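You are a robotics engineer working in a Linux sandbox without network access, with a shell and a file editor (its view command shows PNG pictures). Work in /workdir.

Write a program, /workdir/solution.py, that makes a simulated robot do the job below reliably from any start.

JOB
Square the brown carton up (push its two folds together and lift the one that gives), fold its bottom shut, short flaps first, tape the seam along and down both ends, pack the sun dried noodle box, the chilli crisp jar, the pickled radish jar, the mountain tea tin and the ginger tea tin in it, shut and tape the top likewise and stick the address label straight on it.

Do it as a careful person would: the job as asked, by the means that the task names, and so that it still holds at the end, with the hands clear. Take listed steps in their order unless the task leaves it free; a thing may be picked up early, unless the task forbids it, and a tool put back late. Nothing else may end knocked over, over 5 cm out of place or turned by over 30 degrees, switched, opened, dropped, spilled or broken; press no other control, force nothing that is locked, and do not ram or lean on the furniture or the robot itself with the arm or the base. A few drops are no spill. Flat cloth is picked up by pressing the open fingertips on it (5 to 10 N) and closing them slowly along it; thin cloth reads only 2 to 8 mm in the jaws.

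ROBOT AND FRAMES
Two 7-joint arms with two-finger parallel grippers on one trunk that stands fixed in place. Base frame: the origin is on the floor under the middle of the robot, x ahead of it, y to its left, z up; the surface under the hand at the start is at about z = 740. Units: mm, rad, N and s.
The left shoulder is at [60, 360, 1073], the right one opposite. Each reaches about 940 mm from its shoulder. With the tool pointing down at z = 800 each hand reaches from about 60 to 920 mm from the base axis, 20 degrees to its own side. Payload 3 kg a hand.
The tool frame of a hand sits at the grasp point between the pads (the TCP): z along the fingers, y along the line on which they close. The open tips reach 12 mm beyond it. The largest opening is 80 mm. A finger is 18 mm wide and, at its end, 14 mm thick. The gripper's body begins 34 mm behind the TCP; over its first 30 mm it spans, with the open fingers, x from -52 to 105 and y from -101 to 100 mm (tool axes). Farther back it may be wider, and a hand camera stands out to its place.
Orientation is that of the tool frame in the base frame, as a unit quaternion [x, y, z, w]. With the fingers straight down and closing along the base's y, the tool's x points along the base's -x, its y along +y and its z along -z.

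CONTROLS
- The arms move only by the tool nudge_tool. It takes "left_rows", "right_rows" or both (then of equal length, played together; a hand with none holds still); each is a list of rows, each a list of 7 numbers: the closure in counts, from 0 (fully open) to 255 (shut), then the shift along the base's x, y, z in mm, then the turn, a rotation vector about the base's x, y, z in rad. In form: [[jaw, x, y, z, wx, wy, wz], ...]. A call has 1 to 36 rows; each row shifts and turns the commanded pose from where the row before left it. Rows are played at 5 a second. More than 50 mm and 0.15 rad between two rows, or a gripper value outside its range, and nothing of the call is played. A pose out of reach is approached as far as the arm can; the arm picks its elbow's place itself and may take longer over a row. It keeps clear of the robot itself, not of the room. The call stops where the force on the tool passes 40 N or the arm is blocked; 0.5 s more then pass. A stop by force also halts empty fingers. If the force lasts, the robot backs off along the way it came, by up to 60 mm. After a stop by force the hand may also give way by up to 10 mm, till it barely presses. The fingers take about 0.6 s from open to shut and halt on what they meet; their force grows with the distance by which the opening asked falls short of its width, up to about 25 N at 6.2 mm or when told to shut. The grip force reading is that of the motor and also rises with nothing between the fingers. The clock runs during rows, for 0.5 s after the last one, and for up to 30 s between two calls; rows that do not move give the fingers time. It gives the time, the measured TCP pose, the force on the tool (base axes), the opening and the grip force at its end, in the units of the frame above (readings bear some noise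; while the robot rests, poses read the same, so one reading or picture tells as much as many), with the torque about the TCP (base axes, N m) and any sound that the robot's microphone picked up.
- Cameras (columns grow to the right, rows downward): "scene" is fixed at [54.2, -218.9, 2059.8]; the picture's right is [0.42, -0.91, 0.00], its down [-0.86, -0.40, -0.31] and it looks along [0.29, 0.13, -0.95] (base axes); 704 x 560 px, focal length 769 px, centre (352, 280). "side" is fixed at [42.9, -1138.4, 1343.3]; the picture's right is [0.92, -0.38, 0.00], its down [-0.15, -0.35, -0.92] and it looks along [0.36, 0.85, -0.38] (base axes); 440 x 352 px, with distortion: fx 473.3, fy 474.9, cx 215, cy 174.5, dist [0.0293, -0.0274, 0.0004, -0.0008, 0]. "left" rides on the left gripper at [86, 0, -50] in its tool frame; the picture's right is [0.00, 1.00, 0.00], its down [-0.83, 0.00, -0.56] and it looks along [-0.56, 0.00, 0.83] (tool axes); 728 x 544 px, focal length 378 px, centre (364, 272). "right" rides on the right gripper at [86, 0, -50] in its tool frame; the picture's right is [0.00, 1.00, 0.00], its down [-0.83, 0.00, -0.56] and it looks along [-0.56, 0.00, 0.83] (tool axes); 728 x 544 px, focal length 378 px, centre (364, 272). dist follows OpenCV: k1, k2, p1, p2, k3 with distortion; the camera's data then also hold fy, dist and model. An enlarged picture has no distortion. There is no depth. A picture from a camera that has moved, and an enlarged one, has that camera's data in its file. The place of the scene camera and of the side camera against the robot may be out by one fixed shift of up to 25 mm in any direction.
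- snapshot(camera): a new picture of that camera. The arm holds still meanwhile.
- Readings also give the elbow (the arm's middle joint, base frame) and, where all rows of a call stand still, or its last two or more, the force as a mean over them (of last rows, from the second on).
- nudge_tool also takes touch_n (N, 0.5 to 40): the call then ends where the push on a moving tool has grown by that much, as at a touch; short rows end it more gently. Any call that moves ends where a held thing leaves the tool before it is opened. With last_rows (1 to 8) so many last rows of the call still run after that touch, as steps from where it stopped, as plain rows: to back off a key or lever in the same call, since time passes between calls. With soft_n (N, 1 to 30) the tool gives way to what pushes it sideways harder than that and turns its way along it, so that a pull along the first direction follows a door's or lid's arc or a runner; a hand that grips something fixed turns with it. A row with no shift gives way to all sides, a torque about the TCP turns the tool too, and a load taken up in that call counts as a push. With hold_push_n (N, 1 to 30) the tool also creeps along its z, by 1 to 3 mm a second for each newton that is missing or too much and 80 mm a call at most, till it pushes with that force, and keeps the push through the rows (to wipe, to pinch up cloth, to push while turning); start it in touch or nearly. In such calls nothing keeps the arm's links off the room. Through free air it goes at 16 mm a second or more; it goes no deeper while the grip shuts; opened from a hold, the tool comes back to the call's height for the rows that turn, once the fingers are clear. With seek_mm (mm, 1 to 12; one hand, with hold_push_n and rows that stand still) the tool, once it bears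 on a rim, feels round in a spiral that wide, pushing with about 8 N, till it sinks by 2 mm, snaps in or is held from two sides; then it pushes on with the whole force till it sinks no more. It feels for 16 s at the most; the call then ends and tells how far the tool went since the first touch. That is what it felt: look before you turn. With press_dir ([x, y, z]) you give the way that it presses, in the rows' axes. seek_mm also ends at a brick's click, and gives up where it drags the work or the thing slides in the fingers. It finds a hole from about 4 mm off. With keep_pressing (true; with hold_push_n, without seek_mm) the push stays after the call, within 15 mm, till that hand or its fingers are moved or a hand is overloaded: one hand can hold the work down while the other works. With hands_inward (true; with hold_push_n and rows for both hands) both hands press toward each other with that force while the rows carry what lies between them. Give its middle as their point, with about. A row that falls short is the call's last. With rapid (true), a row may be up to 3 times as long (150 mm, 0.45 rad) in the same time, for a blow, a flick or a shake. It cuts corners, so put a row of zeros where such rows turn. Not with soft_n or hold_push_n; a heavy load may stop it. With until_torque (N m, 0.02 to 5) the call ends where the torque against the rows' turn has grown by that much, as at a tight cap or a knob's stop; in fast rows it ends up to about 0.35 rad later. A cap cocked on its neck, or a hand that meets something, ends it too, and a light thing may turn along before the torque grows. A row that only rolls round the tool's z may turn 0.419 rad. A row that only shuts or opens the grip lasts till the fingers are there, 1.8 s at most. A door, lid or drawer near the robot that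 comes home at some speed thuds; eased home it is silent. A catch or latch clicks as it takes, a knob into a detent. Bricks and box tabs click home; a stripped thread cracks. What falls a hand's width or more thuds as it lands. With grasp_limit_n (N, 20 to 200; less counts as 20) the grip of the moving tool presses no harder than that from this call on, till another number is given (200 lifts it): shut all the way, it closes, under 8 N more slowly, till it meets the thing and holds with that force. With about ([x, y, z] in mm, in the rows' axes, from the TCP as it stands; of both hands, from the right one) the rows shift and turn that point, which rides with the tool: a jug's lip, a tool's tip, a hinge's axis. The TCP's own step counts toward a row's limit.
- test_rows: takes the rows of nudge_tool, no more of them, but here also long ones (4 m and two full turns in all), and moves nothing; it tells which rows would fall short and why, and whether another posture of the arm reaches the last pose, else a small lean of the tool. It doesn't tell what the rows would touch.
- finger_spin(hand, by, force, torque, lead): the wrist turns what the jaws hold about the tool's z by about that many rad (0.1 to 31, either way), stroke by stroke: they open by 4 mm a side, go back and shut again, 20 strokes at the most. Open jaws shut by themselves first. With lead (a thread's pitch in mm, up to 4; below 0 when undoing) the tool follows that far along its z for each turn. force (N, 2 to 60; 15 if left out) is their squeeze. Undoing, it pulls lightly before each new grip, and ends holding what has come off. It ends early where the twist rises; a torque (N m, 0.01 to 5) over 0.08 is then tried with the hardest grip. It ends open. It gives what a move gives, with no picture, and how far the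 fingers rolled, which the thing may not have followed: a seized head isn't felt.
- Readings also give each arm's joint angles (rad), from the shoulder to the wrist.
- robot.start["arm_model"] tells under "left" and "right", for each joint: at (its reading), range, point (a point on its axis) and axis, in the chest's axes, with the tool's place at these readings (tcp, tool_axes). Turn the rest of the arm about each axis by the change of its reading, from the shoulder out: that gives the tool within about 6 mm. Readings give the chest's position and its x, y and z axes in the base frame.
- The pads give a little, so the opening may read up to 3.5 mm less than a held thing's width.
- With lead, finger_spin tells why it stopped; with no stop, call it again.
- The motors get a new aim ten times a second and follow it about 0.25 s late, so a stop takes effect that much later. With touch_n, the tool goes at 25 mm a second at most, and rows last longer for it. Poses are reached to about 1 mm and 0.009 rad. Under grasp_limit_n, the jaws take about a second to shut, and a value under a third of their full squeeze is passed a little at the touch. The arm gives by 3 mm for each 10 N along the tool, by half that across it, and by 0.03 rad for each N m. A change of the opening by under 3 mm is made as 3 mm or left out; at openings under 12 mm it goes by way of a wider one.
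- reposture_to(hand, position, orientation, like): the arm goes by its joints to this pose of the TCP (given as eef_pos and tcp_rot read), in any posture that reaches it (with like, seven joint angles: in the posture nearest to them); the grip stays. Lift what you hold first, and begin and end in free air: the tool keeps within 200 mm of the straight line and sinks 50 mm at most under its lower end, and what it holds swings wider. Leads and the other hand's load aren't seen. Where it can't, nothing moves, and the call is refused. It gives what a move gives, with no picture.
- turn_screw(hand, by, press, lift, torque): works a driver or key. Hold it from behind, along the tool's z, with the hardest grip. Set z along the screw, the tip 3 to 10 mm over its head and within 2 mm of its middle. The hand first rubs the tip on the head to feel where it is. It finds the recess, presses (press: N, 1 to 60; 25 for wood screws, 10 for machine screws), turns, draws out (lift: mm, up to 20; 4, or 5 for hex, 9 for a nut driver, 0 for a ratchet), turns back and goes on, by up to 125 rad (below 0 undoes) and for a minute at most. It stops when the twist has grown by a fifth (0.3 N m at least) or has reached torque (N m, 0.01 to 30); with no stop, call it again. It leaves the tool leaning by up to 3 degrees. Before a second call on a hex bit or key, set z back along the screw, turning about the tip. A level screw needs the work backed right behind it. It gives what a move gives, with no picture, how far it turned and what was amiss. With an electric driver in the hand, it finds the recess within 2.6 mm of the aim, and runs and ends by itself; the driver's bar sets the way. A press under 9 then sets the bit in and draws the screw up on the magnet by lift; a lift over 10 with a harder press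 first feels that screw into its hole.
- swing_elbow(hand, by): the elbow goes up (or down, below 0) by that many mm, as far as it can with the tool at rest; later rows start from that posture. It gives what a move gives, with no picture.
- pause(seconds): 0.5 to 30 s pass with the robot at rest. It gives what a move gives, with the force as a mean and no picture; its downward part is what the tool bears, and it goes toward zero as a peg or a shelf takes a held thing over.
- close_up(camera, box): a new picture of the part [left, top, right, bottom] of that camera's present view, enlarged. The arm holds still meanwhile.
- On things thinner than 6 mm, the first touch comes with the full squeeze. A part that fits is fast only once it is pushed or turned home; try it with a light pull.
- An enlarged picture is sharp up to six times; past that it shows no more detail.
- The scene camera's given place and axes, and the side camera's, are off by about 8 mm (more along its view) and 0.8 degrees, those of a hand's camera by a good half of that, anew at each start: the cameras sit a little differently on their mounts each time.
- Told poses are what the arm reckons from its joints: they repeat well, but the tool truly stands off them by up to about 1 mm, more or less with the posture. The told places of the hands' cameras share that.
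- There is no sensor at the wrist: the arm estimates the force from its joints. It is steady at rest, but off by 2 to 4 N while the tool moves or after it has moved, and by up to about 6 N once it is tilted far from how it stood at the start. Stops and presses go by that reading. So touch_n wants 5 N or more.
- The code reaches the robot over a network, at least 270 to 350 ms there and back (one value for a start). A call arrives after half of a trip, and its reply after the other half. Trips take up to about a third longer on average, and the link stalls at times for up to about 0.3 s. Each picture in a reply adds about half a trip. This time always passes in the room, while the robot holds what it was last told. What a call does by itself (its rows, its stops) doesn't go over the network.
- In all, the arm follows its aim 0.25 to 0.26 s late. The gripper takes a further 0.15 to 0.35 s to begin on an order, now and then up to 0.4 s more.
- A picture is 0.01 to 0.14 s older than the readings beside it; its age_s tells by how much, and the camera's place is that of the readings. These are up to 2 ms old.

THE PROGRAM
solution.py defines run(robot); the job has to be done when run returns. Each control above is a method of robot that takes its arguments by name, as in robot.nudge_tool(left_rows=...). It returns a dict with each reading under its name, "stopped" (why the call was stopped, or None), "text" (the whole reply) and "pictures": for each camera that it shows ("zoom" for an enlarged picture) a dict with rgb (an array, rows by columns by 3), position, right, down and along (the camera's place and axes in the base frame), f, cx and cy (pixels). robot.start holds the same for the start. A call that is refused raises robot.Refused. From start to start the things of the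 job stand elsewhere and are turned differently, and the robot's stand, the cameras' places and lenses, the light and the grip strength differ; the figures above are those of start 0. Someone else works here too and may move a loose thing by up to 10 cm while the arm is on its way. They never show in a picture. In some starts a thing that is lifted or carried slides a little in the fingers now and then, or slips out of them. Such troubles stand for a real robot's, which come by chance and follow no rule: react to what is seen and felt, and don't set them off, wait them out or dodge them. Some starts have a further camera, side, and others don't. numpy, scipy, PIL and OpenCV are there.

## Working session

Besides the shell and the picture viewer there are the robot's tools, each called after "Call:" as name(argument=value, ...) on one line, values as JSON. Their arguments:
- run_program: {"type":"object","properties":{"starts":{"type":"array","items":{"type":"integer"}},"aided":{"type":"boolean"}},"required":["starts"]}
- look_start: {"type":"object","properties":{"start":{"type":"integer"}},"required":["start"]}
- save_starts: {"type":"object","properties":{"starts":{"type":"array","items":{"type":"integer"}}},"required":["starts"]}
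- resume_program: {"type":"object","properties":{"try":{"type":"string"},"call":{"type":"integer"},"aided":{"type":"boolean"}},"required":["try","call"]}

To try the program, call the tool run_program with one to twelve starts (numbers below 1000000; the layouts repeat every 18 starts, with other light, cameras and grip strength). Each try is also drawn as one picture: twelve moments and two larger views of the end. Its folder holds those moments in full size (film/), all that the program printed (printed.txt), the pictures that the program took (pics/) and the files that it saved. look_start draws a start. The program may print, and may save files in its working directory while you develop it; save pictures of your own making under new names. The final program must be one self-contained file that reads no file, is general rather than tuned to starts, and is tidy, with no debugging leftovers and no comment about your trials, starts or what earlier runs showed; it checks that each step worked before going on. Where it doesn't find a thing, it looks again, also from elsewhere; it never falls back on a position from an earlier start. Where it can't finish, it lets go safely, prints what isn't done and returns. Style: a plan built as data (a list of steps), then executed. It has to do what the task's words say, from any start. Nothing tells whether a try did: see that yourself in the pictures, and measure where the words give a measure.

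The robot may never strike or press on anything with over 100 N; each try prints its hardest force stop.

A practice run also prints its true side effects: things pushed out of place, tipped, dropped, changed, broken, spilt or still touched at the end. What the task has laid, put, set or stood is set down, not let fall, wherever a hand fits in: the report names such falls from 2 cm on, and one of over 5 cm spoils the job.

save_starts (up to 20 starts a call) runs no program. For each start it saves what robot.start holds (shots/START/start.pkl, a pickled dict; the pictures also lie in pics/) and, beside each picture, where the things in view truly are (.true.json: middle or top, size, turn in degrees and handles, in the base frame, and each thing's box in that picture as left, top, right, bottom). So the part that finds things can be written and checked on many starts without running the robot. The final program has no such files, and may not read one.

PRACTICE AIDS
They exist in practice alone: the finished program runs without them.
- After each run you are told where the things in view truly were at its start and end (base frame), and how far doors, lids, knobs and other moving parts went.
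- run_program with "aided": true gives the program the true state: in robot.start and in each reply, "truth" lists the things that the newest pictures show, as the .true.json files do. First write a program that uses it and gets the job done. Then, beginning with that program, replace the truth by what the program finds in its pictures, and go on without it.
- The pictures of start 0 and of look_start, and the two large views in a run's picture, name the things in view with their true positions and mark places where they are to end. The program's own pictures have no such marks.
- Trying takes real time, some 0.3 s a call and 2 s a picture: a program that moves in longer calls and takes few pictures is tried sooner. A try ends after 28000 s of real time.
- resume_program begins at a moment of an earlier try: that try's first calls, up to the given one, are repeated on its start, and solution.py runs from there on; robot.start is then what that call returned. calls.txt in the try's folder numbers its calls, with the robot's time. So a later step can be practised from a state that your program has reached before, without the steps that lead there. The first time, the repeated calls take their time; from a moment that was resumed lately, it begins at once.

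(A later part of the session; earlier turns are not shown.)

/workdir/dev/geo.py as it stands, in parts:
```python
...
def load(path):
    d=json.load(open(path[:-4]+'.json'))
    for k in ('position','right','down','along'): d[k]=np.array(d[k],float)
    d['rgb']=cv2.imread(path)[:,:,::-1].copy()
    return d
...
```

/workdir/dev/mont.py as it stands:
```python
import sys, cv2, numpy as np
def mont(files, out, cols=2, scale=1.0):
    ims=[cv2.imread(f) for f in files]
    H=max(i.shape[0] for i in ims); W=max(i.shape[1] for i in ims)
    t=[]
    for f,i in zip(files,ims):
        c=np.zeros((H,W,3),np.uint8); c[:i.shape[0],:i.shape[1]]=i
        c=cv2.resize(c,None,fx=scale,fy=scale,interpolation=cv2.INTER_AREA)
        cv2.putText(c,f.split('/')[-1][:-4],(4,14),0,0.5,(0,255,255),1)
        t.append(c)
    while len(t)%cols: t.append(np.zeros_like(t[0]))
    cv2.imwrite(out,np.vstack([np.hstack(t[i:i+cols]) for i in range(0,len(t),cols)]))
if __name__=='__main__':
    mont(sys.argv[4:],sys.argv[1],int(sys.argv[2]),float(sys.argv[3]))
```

Call:
resume_program(try="082_start11", call=301, aided=true)

```text
start 11: the program ran to its end; ended at 755 s after 27 calls; force stops 0; side effects: none; picture: runs/083_start11/film.png
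truly, at the start (base frame, mm): brown carton middle [378.0, -52.0, 742.0], turned -90.0 degrees; sun dried noodle box middle [630.0, -45.0, 760.0], turned -90.0 degrees; brown carton inside top [336.0, -52.0, 813.0], turned -90.0 degrees; chilli crisp jar middle [311.0, 208.0, 772.0], turned -33.0 degrees; pickled radish jar middle [332.0, 110.0, 772.0], turned 99.0 degrees; mountain tea tin middle [460.0, 184.0, 774.0], turned -88.0 degrees; ginger tea tin middle [518.0, 116.0, 774.0], turned -79.0 degrees; address label middle [625.0, 143.0, 815.0], turned -86.0 degrees; carton leaflet middle [774.0, -150.0, 873.0], turned -90.0 degrees; brown carton back top flap middle [462.0, -192.0, 751.0], turned to 0.0 degrees (shut 90.0, open 0.0); red tape gun middle [500.0, -369.0, 769.0], turned 7.0 degrees; brown carton right top flap middle [458.0, -222.0, 744.0], turned to -0.0 degrees (shut 90.0, open 0.0); brown carton front top flap middle [461.0, -52.0, 742.0], turned to 0.0 degrees (shut 90.0, open 0.0); brown carton left top flap middle [457.0, -22.0, 748.0], turned to 0.0 degrees (shut 90.0, open 0.0); brown carton back wall middle [378.0, -192.0, 751.0], turned to 178.0 degrees (shut 90.0, open 0.0); brown carton right wall middle [378.0, -222.0, 744.0], turned to 2.0 degrees (shut 90.0, open 0.0)
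truly, at the end (base frame, mm): brown carton middle [511.0, -116.0, 790.0], turned -90.0 degrees; sun dried noodle box middle [630.0, -45.0, 760.0], turned -90.0 degrees; brown carton inside top [439.0, -117.0, 748.0], turned -90.0 degrees; chilli crisp jar middle [311.0, 208.0, 772.0], turned -33.0 degrees; pickled radish jar middle [371.0, 225.0, 772.0], turned 99.0 degrees; mountain tea tin middle [442.0, 225.0, 774.0], turned -90.0 degrees; ginger tea tin middle [505.0, 225.0, 774.0], turned -90.0 degrees; address label middle [625.0, 143.0, 815.0], turned -86.0 degrees; brown carton right top flap middle [440.0, -185.0, 849.0], turned to 65.5 degrees (shut 90.0, open 0.0); brown carton left top flap middle [439.0, -46.0, 850.0], turned to 64.4 degrees (shut 90.0, open 0.0); brown carton right wall middle [440.0, -218.0, 790.0], turned to 90.3 degrees (shut 90.0, open 0.0); brown carton left wall middle [439.0, -14.0, 790.0], turned to 90.3 degrees (shut 90.0, open 0.0); brown carton front top flap middle [544.0, -116.0, 852.0], turned to -67.6 degrees (shut 90.0, open 0.0); brown carton back top flap middle [334.0, -116.0, 851.0], turned to -69.1 degrees (shut 90.0, open 0.0); brown carton right bottom flap middle [440.0, -182.0, 745.0], turned to 89.7 degrees (shut 90.0, open 0.0); brown carton left bottom flap middle [439.0, -50.0, 745.0], turned to 89.7 degrees (shut 90.0, open 0.0)
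truly, parts that move: brown carton back top flap turns from 90 (shut) to 0 (open) degrees: 0 at the start, -129.9 to 1.3 on the way, -69.1 at the end; brown carton right top flap turns from 90 (shut) to 0 (open) degrees: -0 at the start, -76.1 to 126.9 on the way, 65.5 at the end; brown carton front top flap turns from 90 (shut) to 0 (open) degrees: 0 at the start, -127.5 to 0 on the way, -67.6 at the end; brown carton left top flap turns from 90 (shut) to 0 (open) degrees: 0 at the start, -75.9 to 124.5 on the way, 64.4 at the end; brown carton back wall turns from 90 (shut) to 0 (open) degrees: 178 at the start, 89.6 to 178 on the way, 89.6 at the end; brown carton right wall turns from 90 (shut) to 0 (open) degrees: 2 at the start, 2 to 90.4 on the way, 90.3 at the end; brown carton left wall turns from 90 (shut) to 0 (open) degrees: 90.4 at the start, 90.3 to 90.4 on the way, 90.3 at the end; brown carton left bottom flap turns from 90 (shut) to 0 (open) degrees: 89.8 at the start, 89.7 to 89.8 on the way, 89.7 at the end
305 SNAP front t -68; left t 94; right t 95
      peak 90 [array([ 1.5, -2.6,  4. ]), array([2.2, 3.2, 6. ])] [511.0, -117.0, 790.0] -90.0 90
307 SNAP back t -69; front t -68; left t 28; right t 29
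      rest [array([ 1. , -2.1, -1.1]), array([0.4, 0.1, 2. ])] [511.0, -116.0, 790.0] -90.0 90
310 SNAP left t 116; right t 115
      peak 104 [array([ 2. , -0.6,  4.6]), array([0.7, 0.6, 5.8])] [511.0, -117.0, 790.0] -90.0 90
312 SNAP back t -69; front t -68; left t 51; right t 50
      rest [array([ 0. , -0.2,  0.3]), array([-0.3,  0.7,  1.8])] [511.0, -117.0, 790.0] -90.0 90
315 SNAP left t 115; right t 116
      peak 104 [array([ 0.6, -0.4,  5.3]), array([0.3, 3.1, 3.6])] [511.0, -116.0, 790.0] -90.0 90
318 SNAP back t -69; front t -68; left t 60; right t 60
      rest [array([ 0.7,  0.2, -0.4]), array([0.2, 0. , 0.9])] [511.0, -116.0, 790.0] -90.0 90
321 SNAP left t 115; right t 116
      peak 104 [array([ 1.5, -1.5,  0.9]), array([0.9, 1.7, 3.9])] [512.0, -116.0, 790.0] -90.0 90
323 SNAP back t -69; front t -68; left t 60; right t 60
      rest [array([ 1. , -0.5, -1.6]), array([0.3, 0.2, 2.1])] [511.0, -115.0, 790.0] -90.0 90
326 SNAP left t 124; right t 127
      peak 112 [array([ 1. , -4. ,  2.6]), array([-0.5,  4.4,  4. ])] [512.0, -116.0, 790.0] -90.0 90
328 SNAP back t -69; front t -68; left t 64; right t 66
      rest [array([ 1.1, -0.2, -1.5]), array([0.6, 0.1, 0.6])] [511.0, -116.0, 790.0] -90.0 90
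```

```bash
cd /workdir && python3 - <<'E'
import json
print(json.load(open('shots/11/pics/000_left.json')))
import pickle
st=pickle.load(open('shots/11/start.pkl','rb'))
p=st['pictures']['left']; print({k:(v if k!='rgb' else v.shape) for k,v in p.items()}, st['left_eef_pos'], st['left_tcp_rot'])
for n in range(18):
    st=pickle.load(open(f'shots/{n}/start.pkl','rb')); P=st['pictures']
    s=P['scene']; print(n, list(P), [round(v) for v in s['position']], [round(v,2) for v in s['along']], round(s['f']), s['rgb'].shape[:2], s.get('dist'), '| hand f', round(P['left']['f']), P['left']['rgb'].shape[:2], P['left'].get('dist'), round(P['right']['f']), P['right'].get('dist'), [round(v) for v in st['left_eef_pos']], [round(v) for v in st['right_eef_pos']])
E
python3 dev/mont.py pics/m.png 6 0.36 $(for n in $(seq 0 17); do echo shots/$n/pics/000_scene.png; done)
```

```text
{'position': [429.7, 317.0, 1145.1], 'right': [-0.0013, 1.0, -0.0007], 'down': [0.827, 0.0015, 0.5622], 'along': [0.5622, 0.0003, -0.827], 'f': 377.6, 'cx': 364.0, 'cy': 272.0, 'age_s': 0.046}
{'position': array([ 429.7,  317. , 1145.1]), 'right': array([-1.3e-03,  1.0e+00, -7.0e-04]), 'down': array([0.827 , 0.0015, 0.5622]), 'along': array([ 5.622e-01,  3.000e-04, -8.270e-01]), 'f': 377.6, 'cx': 364.0, 'cy': 272.0, 'age_s': 0.046, 'rgb': (544, 728, 3)} [516.7, 316.0, 1094.8] [0.0, 1.0, 0.0, 0.0]
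0 ['scene', 'right', 'left', 'side'] [54, -219, 2060] [np.float64(0.29), np.float64(0.13), np.float64(-0.95)] 769 (560, 704) None | hand f 378 (544, 728) None 378 None [641, 213, 1068] [523, -228, 1021]
1 ['scene', 'right', 'left', 'side'] [326, 9, 1773] [np.float64(0.21), np.float64(-0.08), np.float64(-0.98)] 568 (560, 704) None | hand f 378 (544, 728) None 378 None [594, 252, 1055] [523, -306, 1042]
2 ['scene', 'right', 'left', 'side'] [104, -46, 1714] [np.float64(0.25), np.float64(-0.11), np.float64(-0.96)] 595 (560, 704) None | hand f 378 (544, 728) None 378 None [554, 105, 1012] [560, -399, 997]
3 ['scene', 'right', 'left', 'side'] [264, 130, 1755] [np.float64(0.17), np.float64(-0.23), np.float64(-0.96)] 541 (560, 704) None | hand f 378 (544, 728) None 378 None [609, 268, 1046] [560, -283, 1075]
4 ['scene', 'right', 'left', 'side'] [93, 26, 1704] [np.float64(0.25), np.float64(-0.08), np.float64(-0.96)] 557 (560, 704) None | hand f 378 (544, 728) None 378 None [569, 144, 1076] [530, -238, 1075]
5 ['scene', 'right', 'left', 'side'] [79, -50, 1744] [np.float64(0.28), np.float64(0.08), np.float64(-0.96)] 766 (560, 704) None | hand f 378 (544, 728) None 378 None [488, 278, 1031] [504, -202, 1034]
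6 ['scene', 'right', 'left', 'side'] [55, -45, 1686] [np.float64(0.37), np.float64(0.07), np.float64(-0.93)] 712 (560, 704) None | hand f 378 (544, 728) None 378 None [509, 189, 1067] [516, -208, 989]
7 ['scene', 'right', 'left', 'side'] [240, 77, 1749] [np.float64(0.16), np.float64(-0.08), np.float64(-0.98)] 575 (560, 704) None | hand f 378 (544, 728) None 378 None [442, 262, 1096] [630, -210, 1074]
8 ['scene', 'right', 'left', 'side'] [248, 49, 1762] [np.float64(0.21), np.float64(-0.12), np.float64(-0.97)] 538 (560, 704) None | hand f 378 (544, 728) None 378 None [552, 243, 989] [529, -292, 1076]
9 ['scene', 'right', 'left', 'side'] [117, 12, 1705] [np.float64(0.29), np.float64(-0.07), np.float64(-0.96)] 575 (560, 704) None | hand f 378 (544, 728) None 378 None [494, 189, 1092] [507, -210, 1060]
10 ['scene', 'right', 'left', 'side'] [191, 172, 1737] [np.float64(0.25), np.float64(-0.27), np.float64(-0.93)] 602 (560, 704) None | hand f 378 (544, 728) None 378 None [628, 289, 1062] [458, -232, 1008]
11 ['scene', 'right', 'left', 'side'] [242, 238, 1750] [np.float64(0.13), np.float64(-0.24), np.float64(-0.96)] 610 (560, 704) None | hand f 378 (544, 728) None 378 None [517, 316, 1095] [657, -179, 1004]
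12 ['scene', 'right', 'left', 'side'] [308, 43, 1779] [np.float64(0.13), np.float64(-0.02), np.float64(-0.99)] 450 (560, 704) None | hand f 378 (544, 728) None 378 None [548, 249, 1002] [515, -189, 1080]
13 ['scene', 'right', 'left', 'side'] [254, 109, 1727] [np.float64(0.15), np.float64(-0.2), np.float64(-0.97)] 509 (560, 704) None | hand f 378 (544, 728) None 378 None [596, 227, 1096] [505, -238, 992]
14 ['scene', 'right', 'left', 'side'] [494, -46, 1748] [np.float64(-0.06), np.float64(-0.04), np.float64(-1.0)] 605 (560, 704) None | hand f 378 (544, 728) None 378 None [560, 196, 1060] [482, -233, 1080]
15 ['scene', 'right', 'left', 'side'] [544, -250, 1763] [np.float64(0.06), np.float64(0.16), np.float64(-0.98)] 626 (560, 704) None | hand f 378 (544, 728) None 378 None [636, 245, 987] [614, -282, 1002]
16 ['scene', 'right', 'left', 'side'] [628, -284, 1763] [np.float64(0.1), np.float64(0.21), np.float64(-0.97)] 738 (560, 704) None | hand f 378 (544, 728) None 378 None [641, 218, 1084] [524, -322, 988]
17 ['scene', 'right', 'left', 'side'] [198, 33, 2064] [np.float64(0.26), np.float64(-0.13), np.float64(-0.96)] 769 (560, 704) None | hand f 378 (544, 728) None 378 None [482, 56, 992] [552, -304, 1015]
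```

View /workdir/pics/m.png

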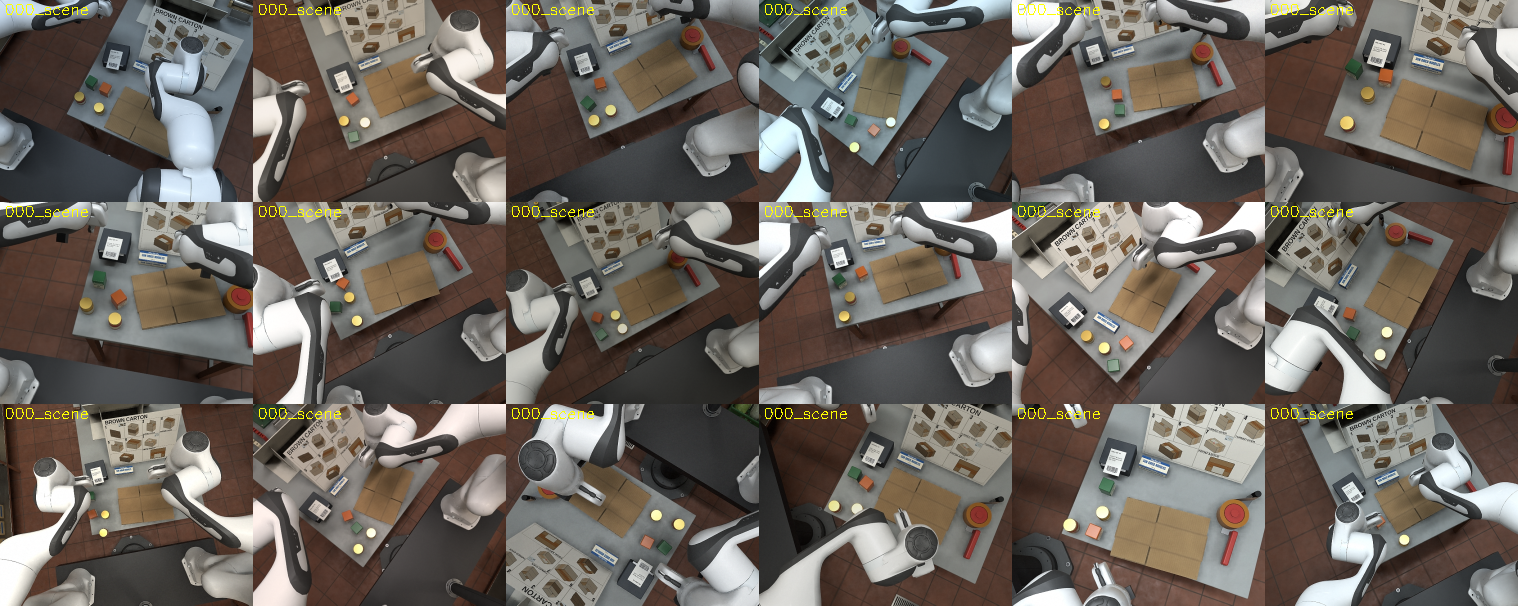

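```bash
cd /workdir && ls && ls src dev && wc -l src/* && cat src/a_core.py src/b_arm.py
```

```text
dev
pics
runs
shots
solution.py
src
start0
dev:
base.py
bk.py
col.py
fold.py
geo.py
gun.py
k2.py
kin.py
lay.py
mk.py
mont.py
off.py
pl.py
scan_fold.py
scan_tape.py
show.sh
sq.py
tip.py
top.py

src:
a_core.py
b_arm.py
c_rig.py
e_carton.py
z_dev.py
  115 src/a_core.py
   89 src/b_arm.py
  223 src/c_rig.py
  191 src/e_carton.py
   77 src/z_dev.py
  695 total
"""Sets up a flat carton, packs it, tapes it and labels it with two arms. Units: mm, N, degrees."""
import math
from itertools import takewhile
from typing import NamedTuple

import cv2
import numpy as np
from scipy.spatial.transform import Rotation

X, Y, Z = np.eye(3)
HANDS = ('left', 'right')
OTHER = {'left': 'right', 'right': 'left'}
SIDE = {'left': 1, 'right': -1}
TABLE = 740.0
HIGH = 1090.0                       # height at which the hands travel


class Trouble(Exception):
    """A step did not work."""


# ---------------------------------------------------------------- geometry

def vec(*values):
    return np.array(values, float)


def unit(v):
    return np.asarray(v, float) / np.linalg.norm(v)


def cos_sin(angle):
    return math.cos(math.radians(angle)), math.sin(math.radians(angle))


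def shift(x=0.0, y=0.0, z=0.0):
    T = np.eye(4)
    T[:3, 3] = x, y, z
    return T


def turn(axis, angle):
    T = np.eye(4)
    T[:3, :3] = Rotation.from_rotvec(unit(axis) * math.radians(angle)).as_matrix()
    return T


def stand(x, y, yaw, z=TABLE):
    return shift(x, y, z) @ turn(Z, yaw)


def axes(z, x):
    """The orientation whose z axis is z and whose x axis is nearest to x."""
    z = unit(z)
    x = unit(x - z * np.dot(x, z))
    T = np.eye(4)
    T[:3, :3] = np.column_stack([x, np.cross(z, x), z])
    return T


def touch(place, orientation, part=(0, 0, 0)):
    """The tool pose that brings the tool's point `part` to `place`."""
    return shift(*place) @ orientation @ shift(*-vec(*part))


def apply(T, points):
    return np.asarray(points, float) @ T[..., :3, :3].swapaxes(-1, -2) + (T[:3, 3] if T.ndim == 2 else T[..., None, :3, 3])


def yaw_of(T):
    return math.degrees(math.atan2(T[1, 0], T[0, 0]))


def wrap(angle, period=360):
    return (angle + period / 2) % period - period / 2


def raised(T, height=HIGH):
    return shift(z=max(0, height - T[2, 3])) @ T


def difference(a, b):
    return b[:3, 3] - a[:3, 3], Rotation.from_matrix(b[:3, :3] @ a[:3, :3].T).as_rotvec()


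def blend(a, b, share):
    move, spin = difference(a, b)
    T = shift(*(a[:3, 3] + move * share))
    T[:3, :3] = Rotation.from_rotvec(spin * share).as_matrix() @ a[:3, :3]
    return T


def row_count(a, b, step, spin_step):
    move, spin = difference(a, b)
    return max(1, math.ceil(max(np.linalg.norm(move) / step, np.linalg.norm(spin) / spin_step) - 1e-6))


def filled(ways, step, spin_step):
    """Equally long lists of poses for each hand, with poses between them so that no step is longer than given."""
    out = {hand: [way[0]] for hand, way in ways.items()}
    for goals in list(zip(*ways.values()))[1:]:
        starts = [way[-1] for way in out.values()]
        n = max(row_count(a, b, step, spin_step) for a, b in zip(starts, goals))
        for way, a, b in zip(out.values(), starts, goals):
            way += [blend(a, b, k / n) for k in range(1, n + 1)]
    return out


DOWN = axes(-Z, -X)                 # fingers down, closing along y, camera toward the robot


def box_distance(box, centres, radii):
    """Distances from spheres to a box, which is given as (pose, half sizes)."""
    outside = np.abs(apply(np.linalg.inv(box[0]), centres)) - box[1]
    return np.linalg.norm(np.maximum(outside, 0), axis=-1) + np.minimum(outside.max(-1), 0) - radii


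# ---------------------------------------------------------------- the arms' kinematics and outline

def beads(a, b, radius, count):
    return [np.r_[vec(*a) + (vec(*b) - vec(*a)) * t, radius] for t in np.linspace(0, 1, count)]


HAND_BODY = np.array(beads((0, -80, -54), (0, 80, -54), 21, 9) + beads((0, -76, -78), (0, 76, -78), 25, 7)
                     + beads((-38, 0, -55), (-38, 0, -68), 17, 2) + beads((96, 0, -57), (104, 0, -61), 20, 2)
                     + beads((0, 0, -219), (0, 0, -137), 45, 3) + [[58, 0, -125, 28]])
LINK_BEADS = 21                     # the first spheres of an outline belong to the links, the rest to the hand


class Arm:
    """Works on whole batches of joint vectors."""

    def __init__(self, model, chest):
        self.zero, self.limits = np.array(model['at']), np.array(model['range'])
        self.axis = np.array([unit(a) for a in model['axis']])
        self.shoulder = np.add(model['point'][0], chest)
        self.link = np.diff(np.vstack([model['point'], model['tcp']]), axis=0)
        self.tool = Rotation.from_matrix(np.array(model['tool_axes']).T).as_matrix()
        self.cross = np.array([np.cross(np.eye(3), a) for a in self.axis])
        self.cross2 = self.cross @ self.cross

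    def forward(self, q):
        """Gives the tool's place and orientation and each joint's place and axis."""
        angle = (q - self.zero)[..., None, None]
        joint = np.eye(3) + np.sin(angle) * self.cross + (1 - np.cos(angle)) * self.cross2
        R, places, directions = np.eye(3), [np.broadcast_to(self.shoulder, q.shape[:-1] + (3,))], []
        for i in range(7):
            R = R @ joint[..., i, :, :]
            directions.append(R @ self.axis[i])
            places.append(places[-1] + R @ self.link[i])
        return places[-1], R @ self.tool, np.stack(places[:-1], -2), np.stack(directions, -2)

    def solve(self, q, pose, rounds):
        middle, half = self.limits.mean(1), np.ptp(self.limits, axis=1) / 2
        for k in range(rounds + 1):
            p, R, places, directions = self.forward(q)
            error = np.concatenate([(pose[..., :3, 3] - p) / 300,
                                    Rotation.from_matrix(pose[..., :3, :3] @ R.swapaxes(1, 2)).as_rotvec()], -1)
            if k == rounds:
                return q, 300 * np.linalg.norm(error, axis=1)
            J = np.concatenate([np.cross(directions, p[:, None] - places) / 300, directions], -1)
            W = np.clip(1.02 - ((q - middle) / half) ** 6, 0.02, 1)[..., None] * J
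            dq = (W @ np.linalg.solve(J.swapaxes(1, 2) @ W + 1e-4 * np.eye(6), error[..., None]))[..., 0]
            q = np.clip(q + dq * np.minimum(1, 0.4 / (np.abs(dq).max(1, keepdims=True) + 1e-9)), *self.limits.T)

    def follow(self, q, poses):
        """Joint paths along the poses from each of q, and how far (rad) they stay from limits and singular postures."""
        path, margin = [], np.inf
        for k in range(poses.shape[-3]):
            before = q
            q, error = self.solve(q, poses[..., k, :, :], 3 if k else 25)
            free = np.minimum(q - self.limits[:, 0], self.limits[:, 1] - q).min(-1)
            free = np.minimum(free, np.minimum(np.abs(q[:, 5]) + 0.1, q[:, 3] - 0.5))
            if k:
                free = np.minimum(free, 0.9 - np.abs(q - before).max(-1))
            margin = np.minimum(margin, free - np.maximum(error - 0.5, 0) / 10)
            path.append(q)
        return np.stack(path, 1), margin

    def outline(self, q, load=None):
        """Spheres (centres, radii) round the links, the hand and what it holds."""
        p, R, places, directions = self.forward(q)
        elbow, wrist, a4, a5, a6 = places[..., 3, :], places[..., 4, :], *np.moveaxis(directions[..., 3:6, :], -2, 0)
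        fore = a5 * np.sign((a5 * (wrist - elbow)).sum(-1, keepdims=True))
        links = [(places[..., 0, :], places[..., 2, :], 62, 5), (elbow - 45 * a4, elbow + 45 * a4, 60, 3),
                 (wrist - 354 * fore, wrist - 234 * fore, 57, 3),
                 (wrist - 194 * fore + 45 * a6, wrist - 64 * fore + 82 * a6, 40, 4),
                 (wrist - 5 * a6, wrist + 82 * a6, 48, 3), (wrist, p - 207 * R[..., 2], 46, 3)]
        hand = HAND_BODY if load is None else np.vstack([HAND_BODY, load])
        centres = np.stack([a + (b - a) * t for a, b, _, n in links for t in np.linspace(0, 1, n)], -2)
        centres = np.concatenate([centres, p[..., None, :] + hand[:, :3] @ R.swapaxes(-1, -2)], -2)
        return centres, np.r_[[r for _, _, r, n in links for _ in range(n)], hand[:, 3]]

    def seeds(self, count):
        low, high = vec(-1, -0.5, -0.8, 1.2, -2.4, 0.6, -3.0), vec(1, 0.8, 0.8, 2.6, 2.4, 2.2, 1.6)
        return np.random.default_rng(0).uniform(low, high, (count, 7))


def arm_room(a, b):
    """A score for the room between two outlines. The hands may come nearer to each other than the links."""
    gaps = np.linalg.norm(a[0][..., :, None, :] - b[0][..., None, :, :], axis=-1) - a[1][:, None] - b[1]
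    hands = gaps[..., LINK_BEADS:, LINK_BEADS:].min((-1, -2))
    links = np.minimum(gaps[..., :LINK_BEADS, :].min((-1, -2)), gaps[..., :LINK_BEADS].min((-1, -2)))
    return np.minimum(hands / 40, links / 150)
```

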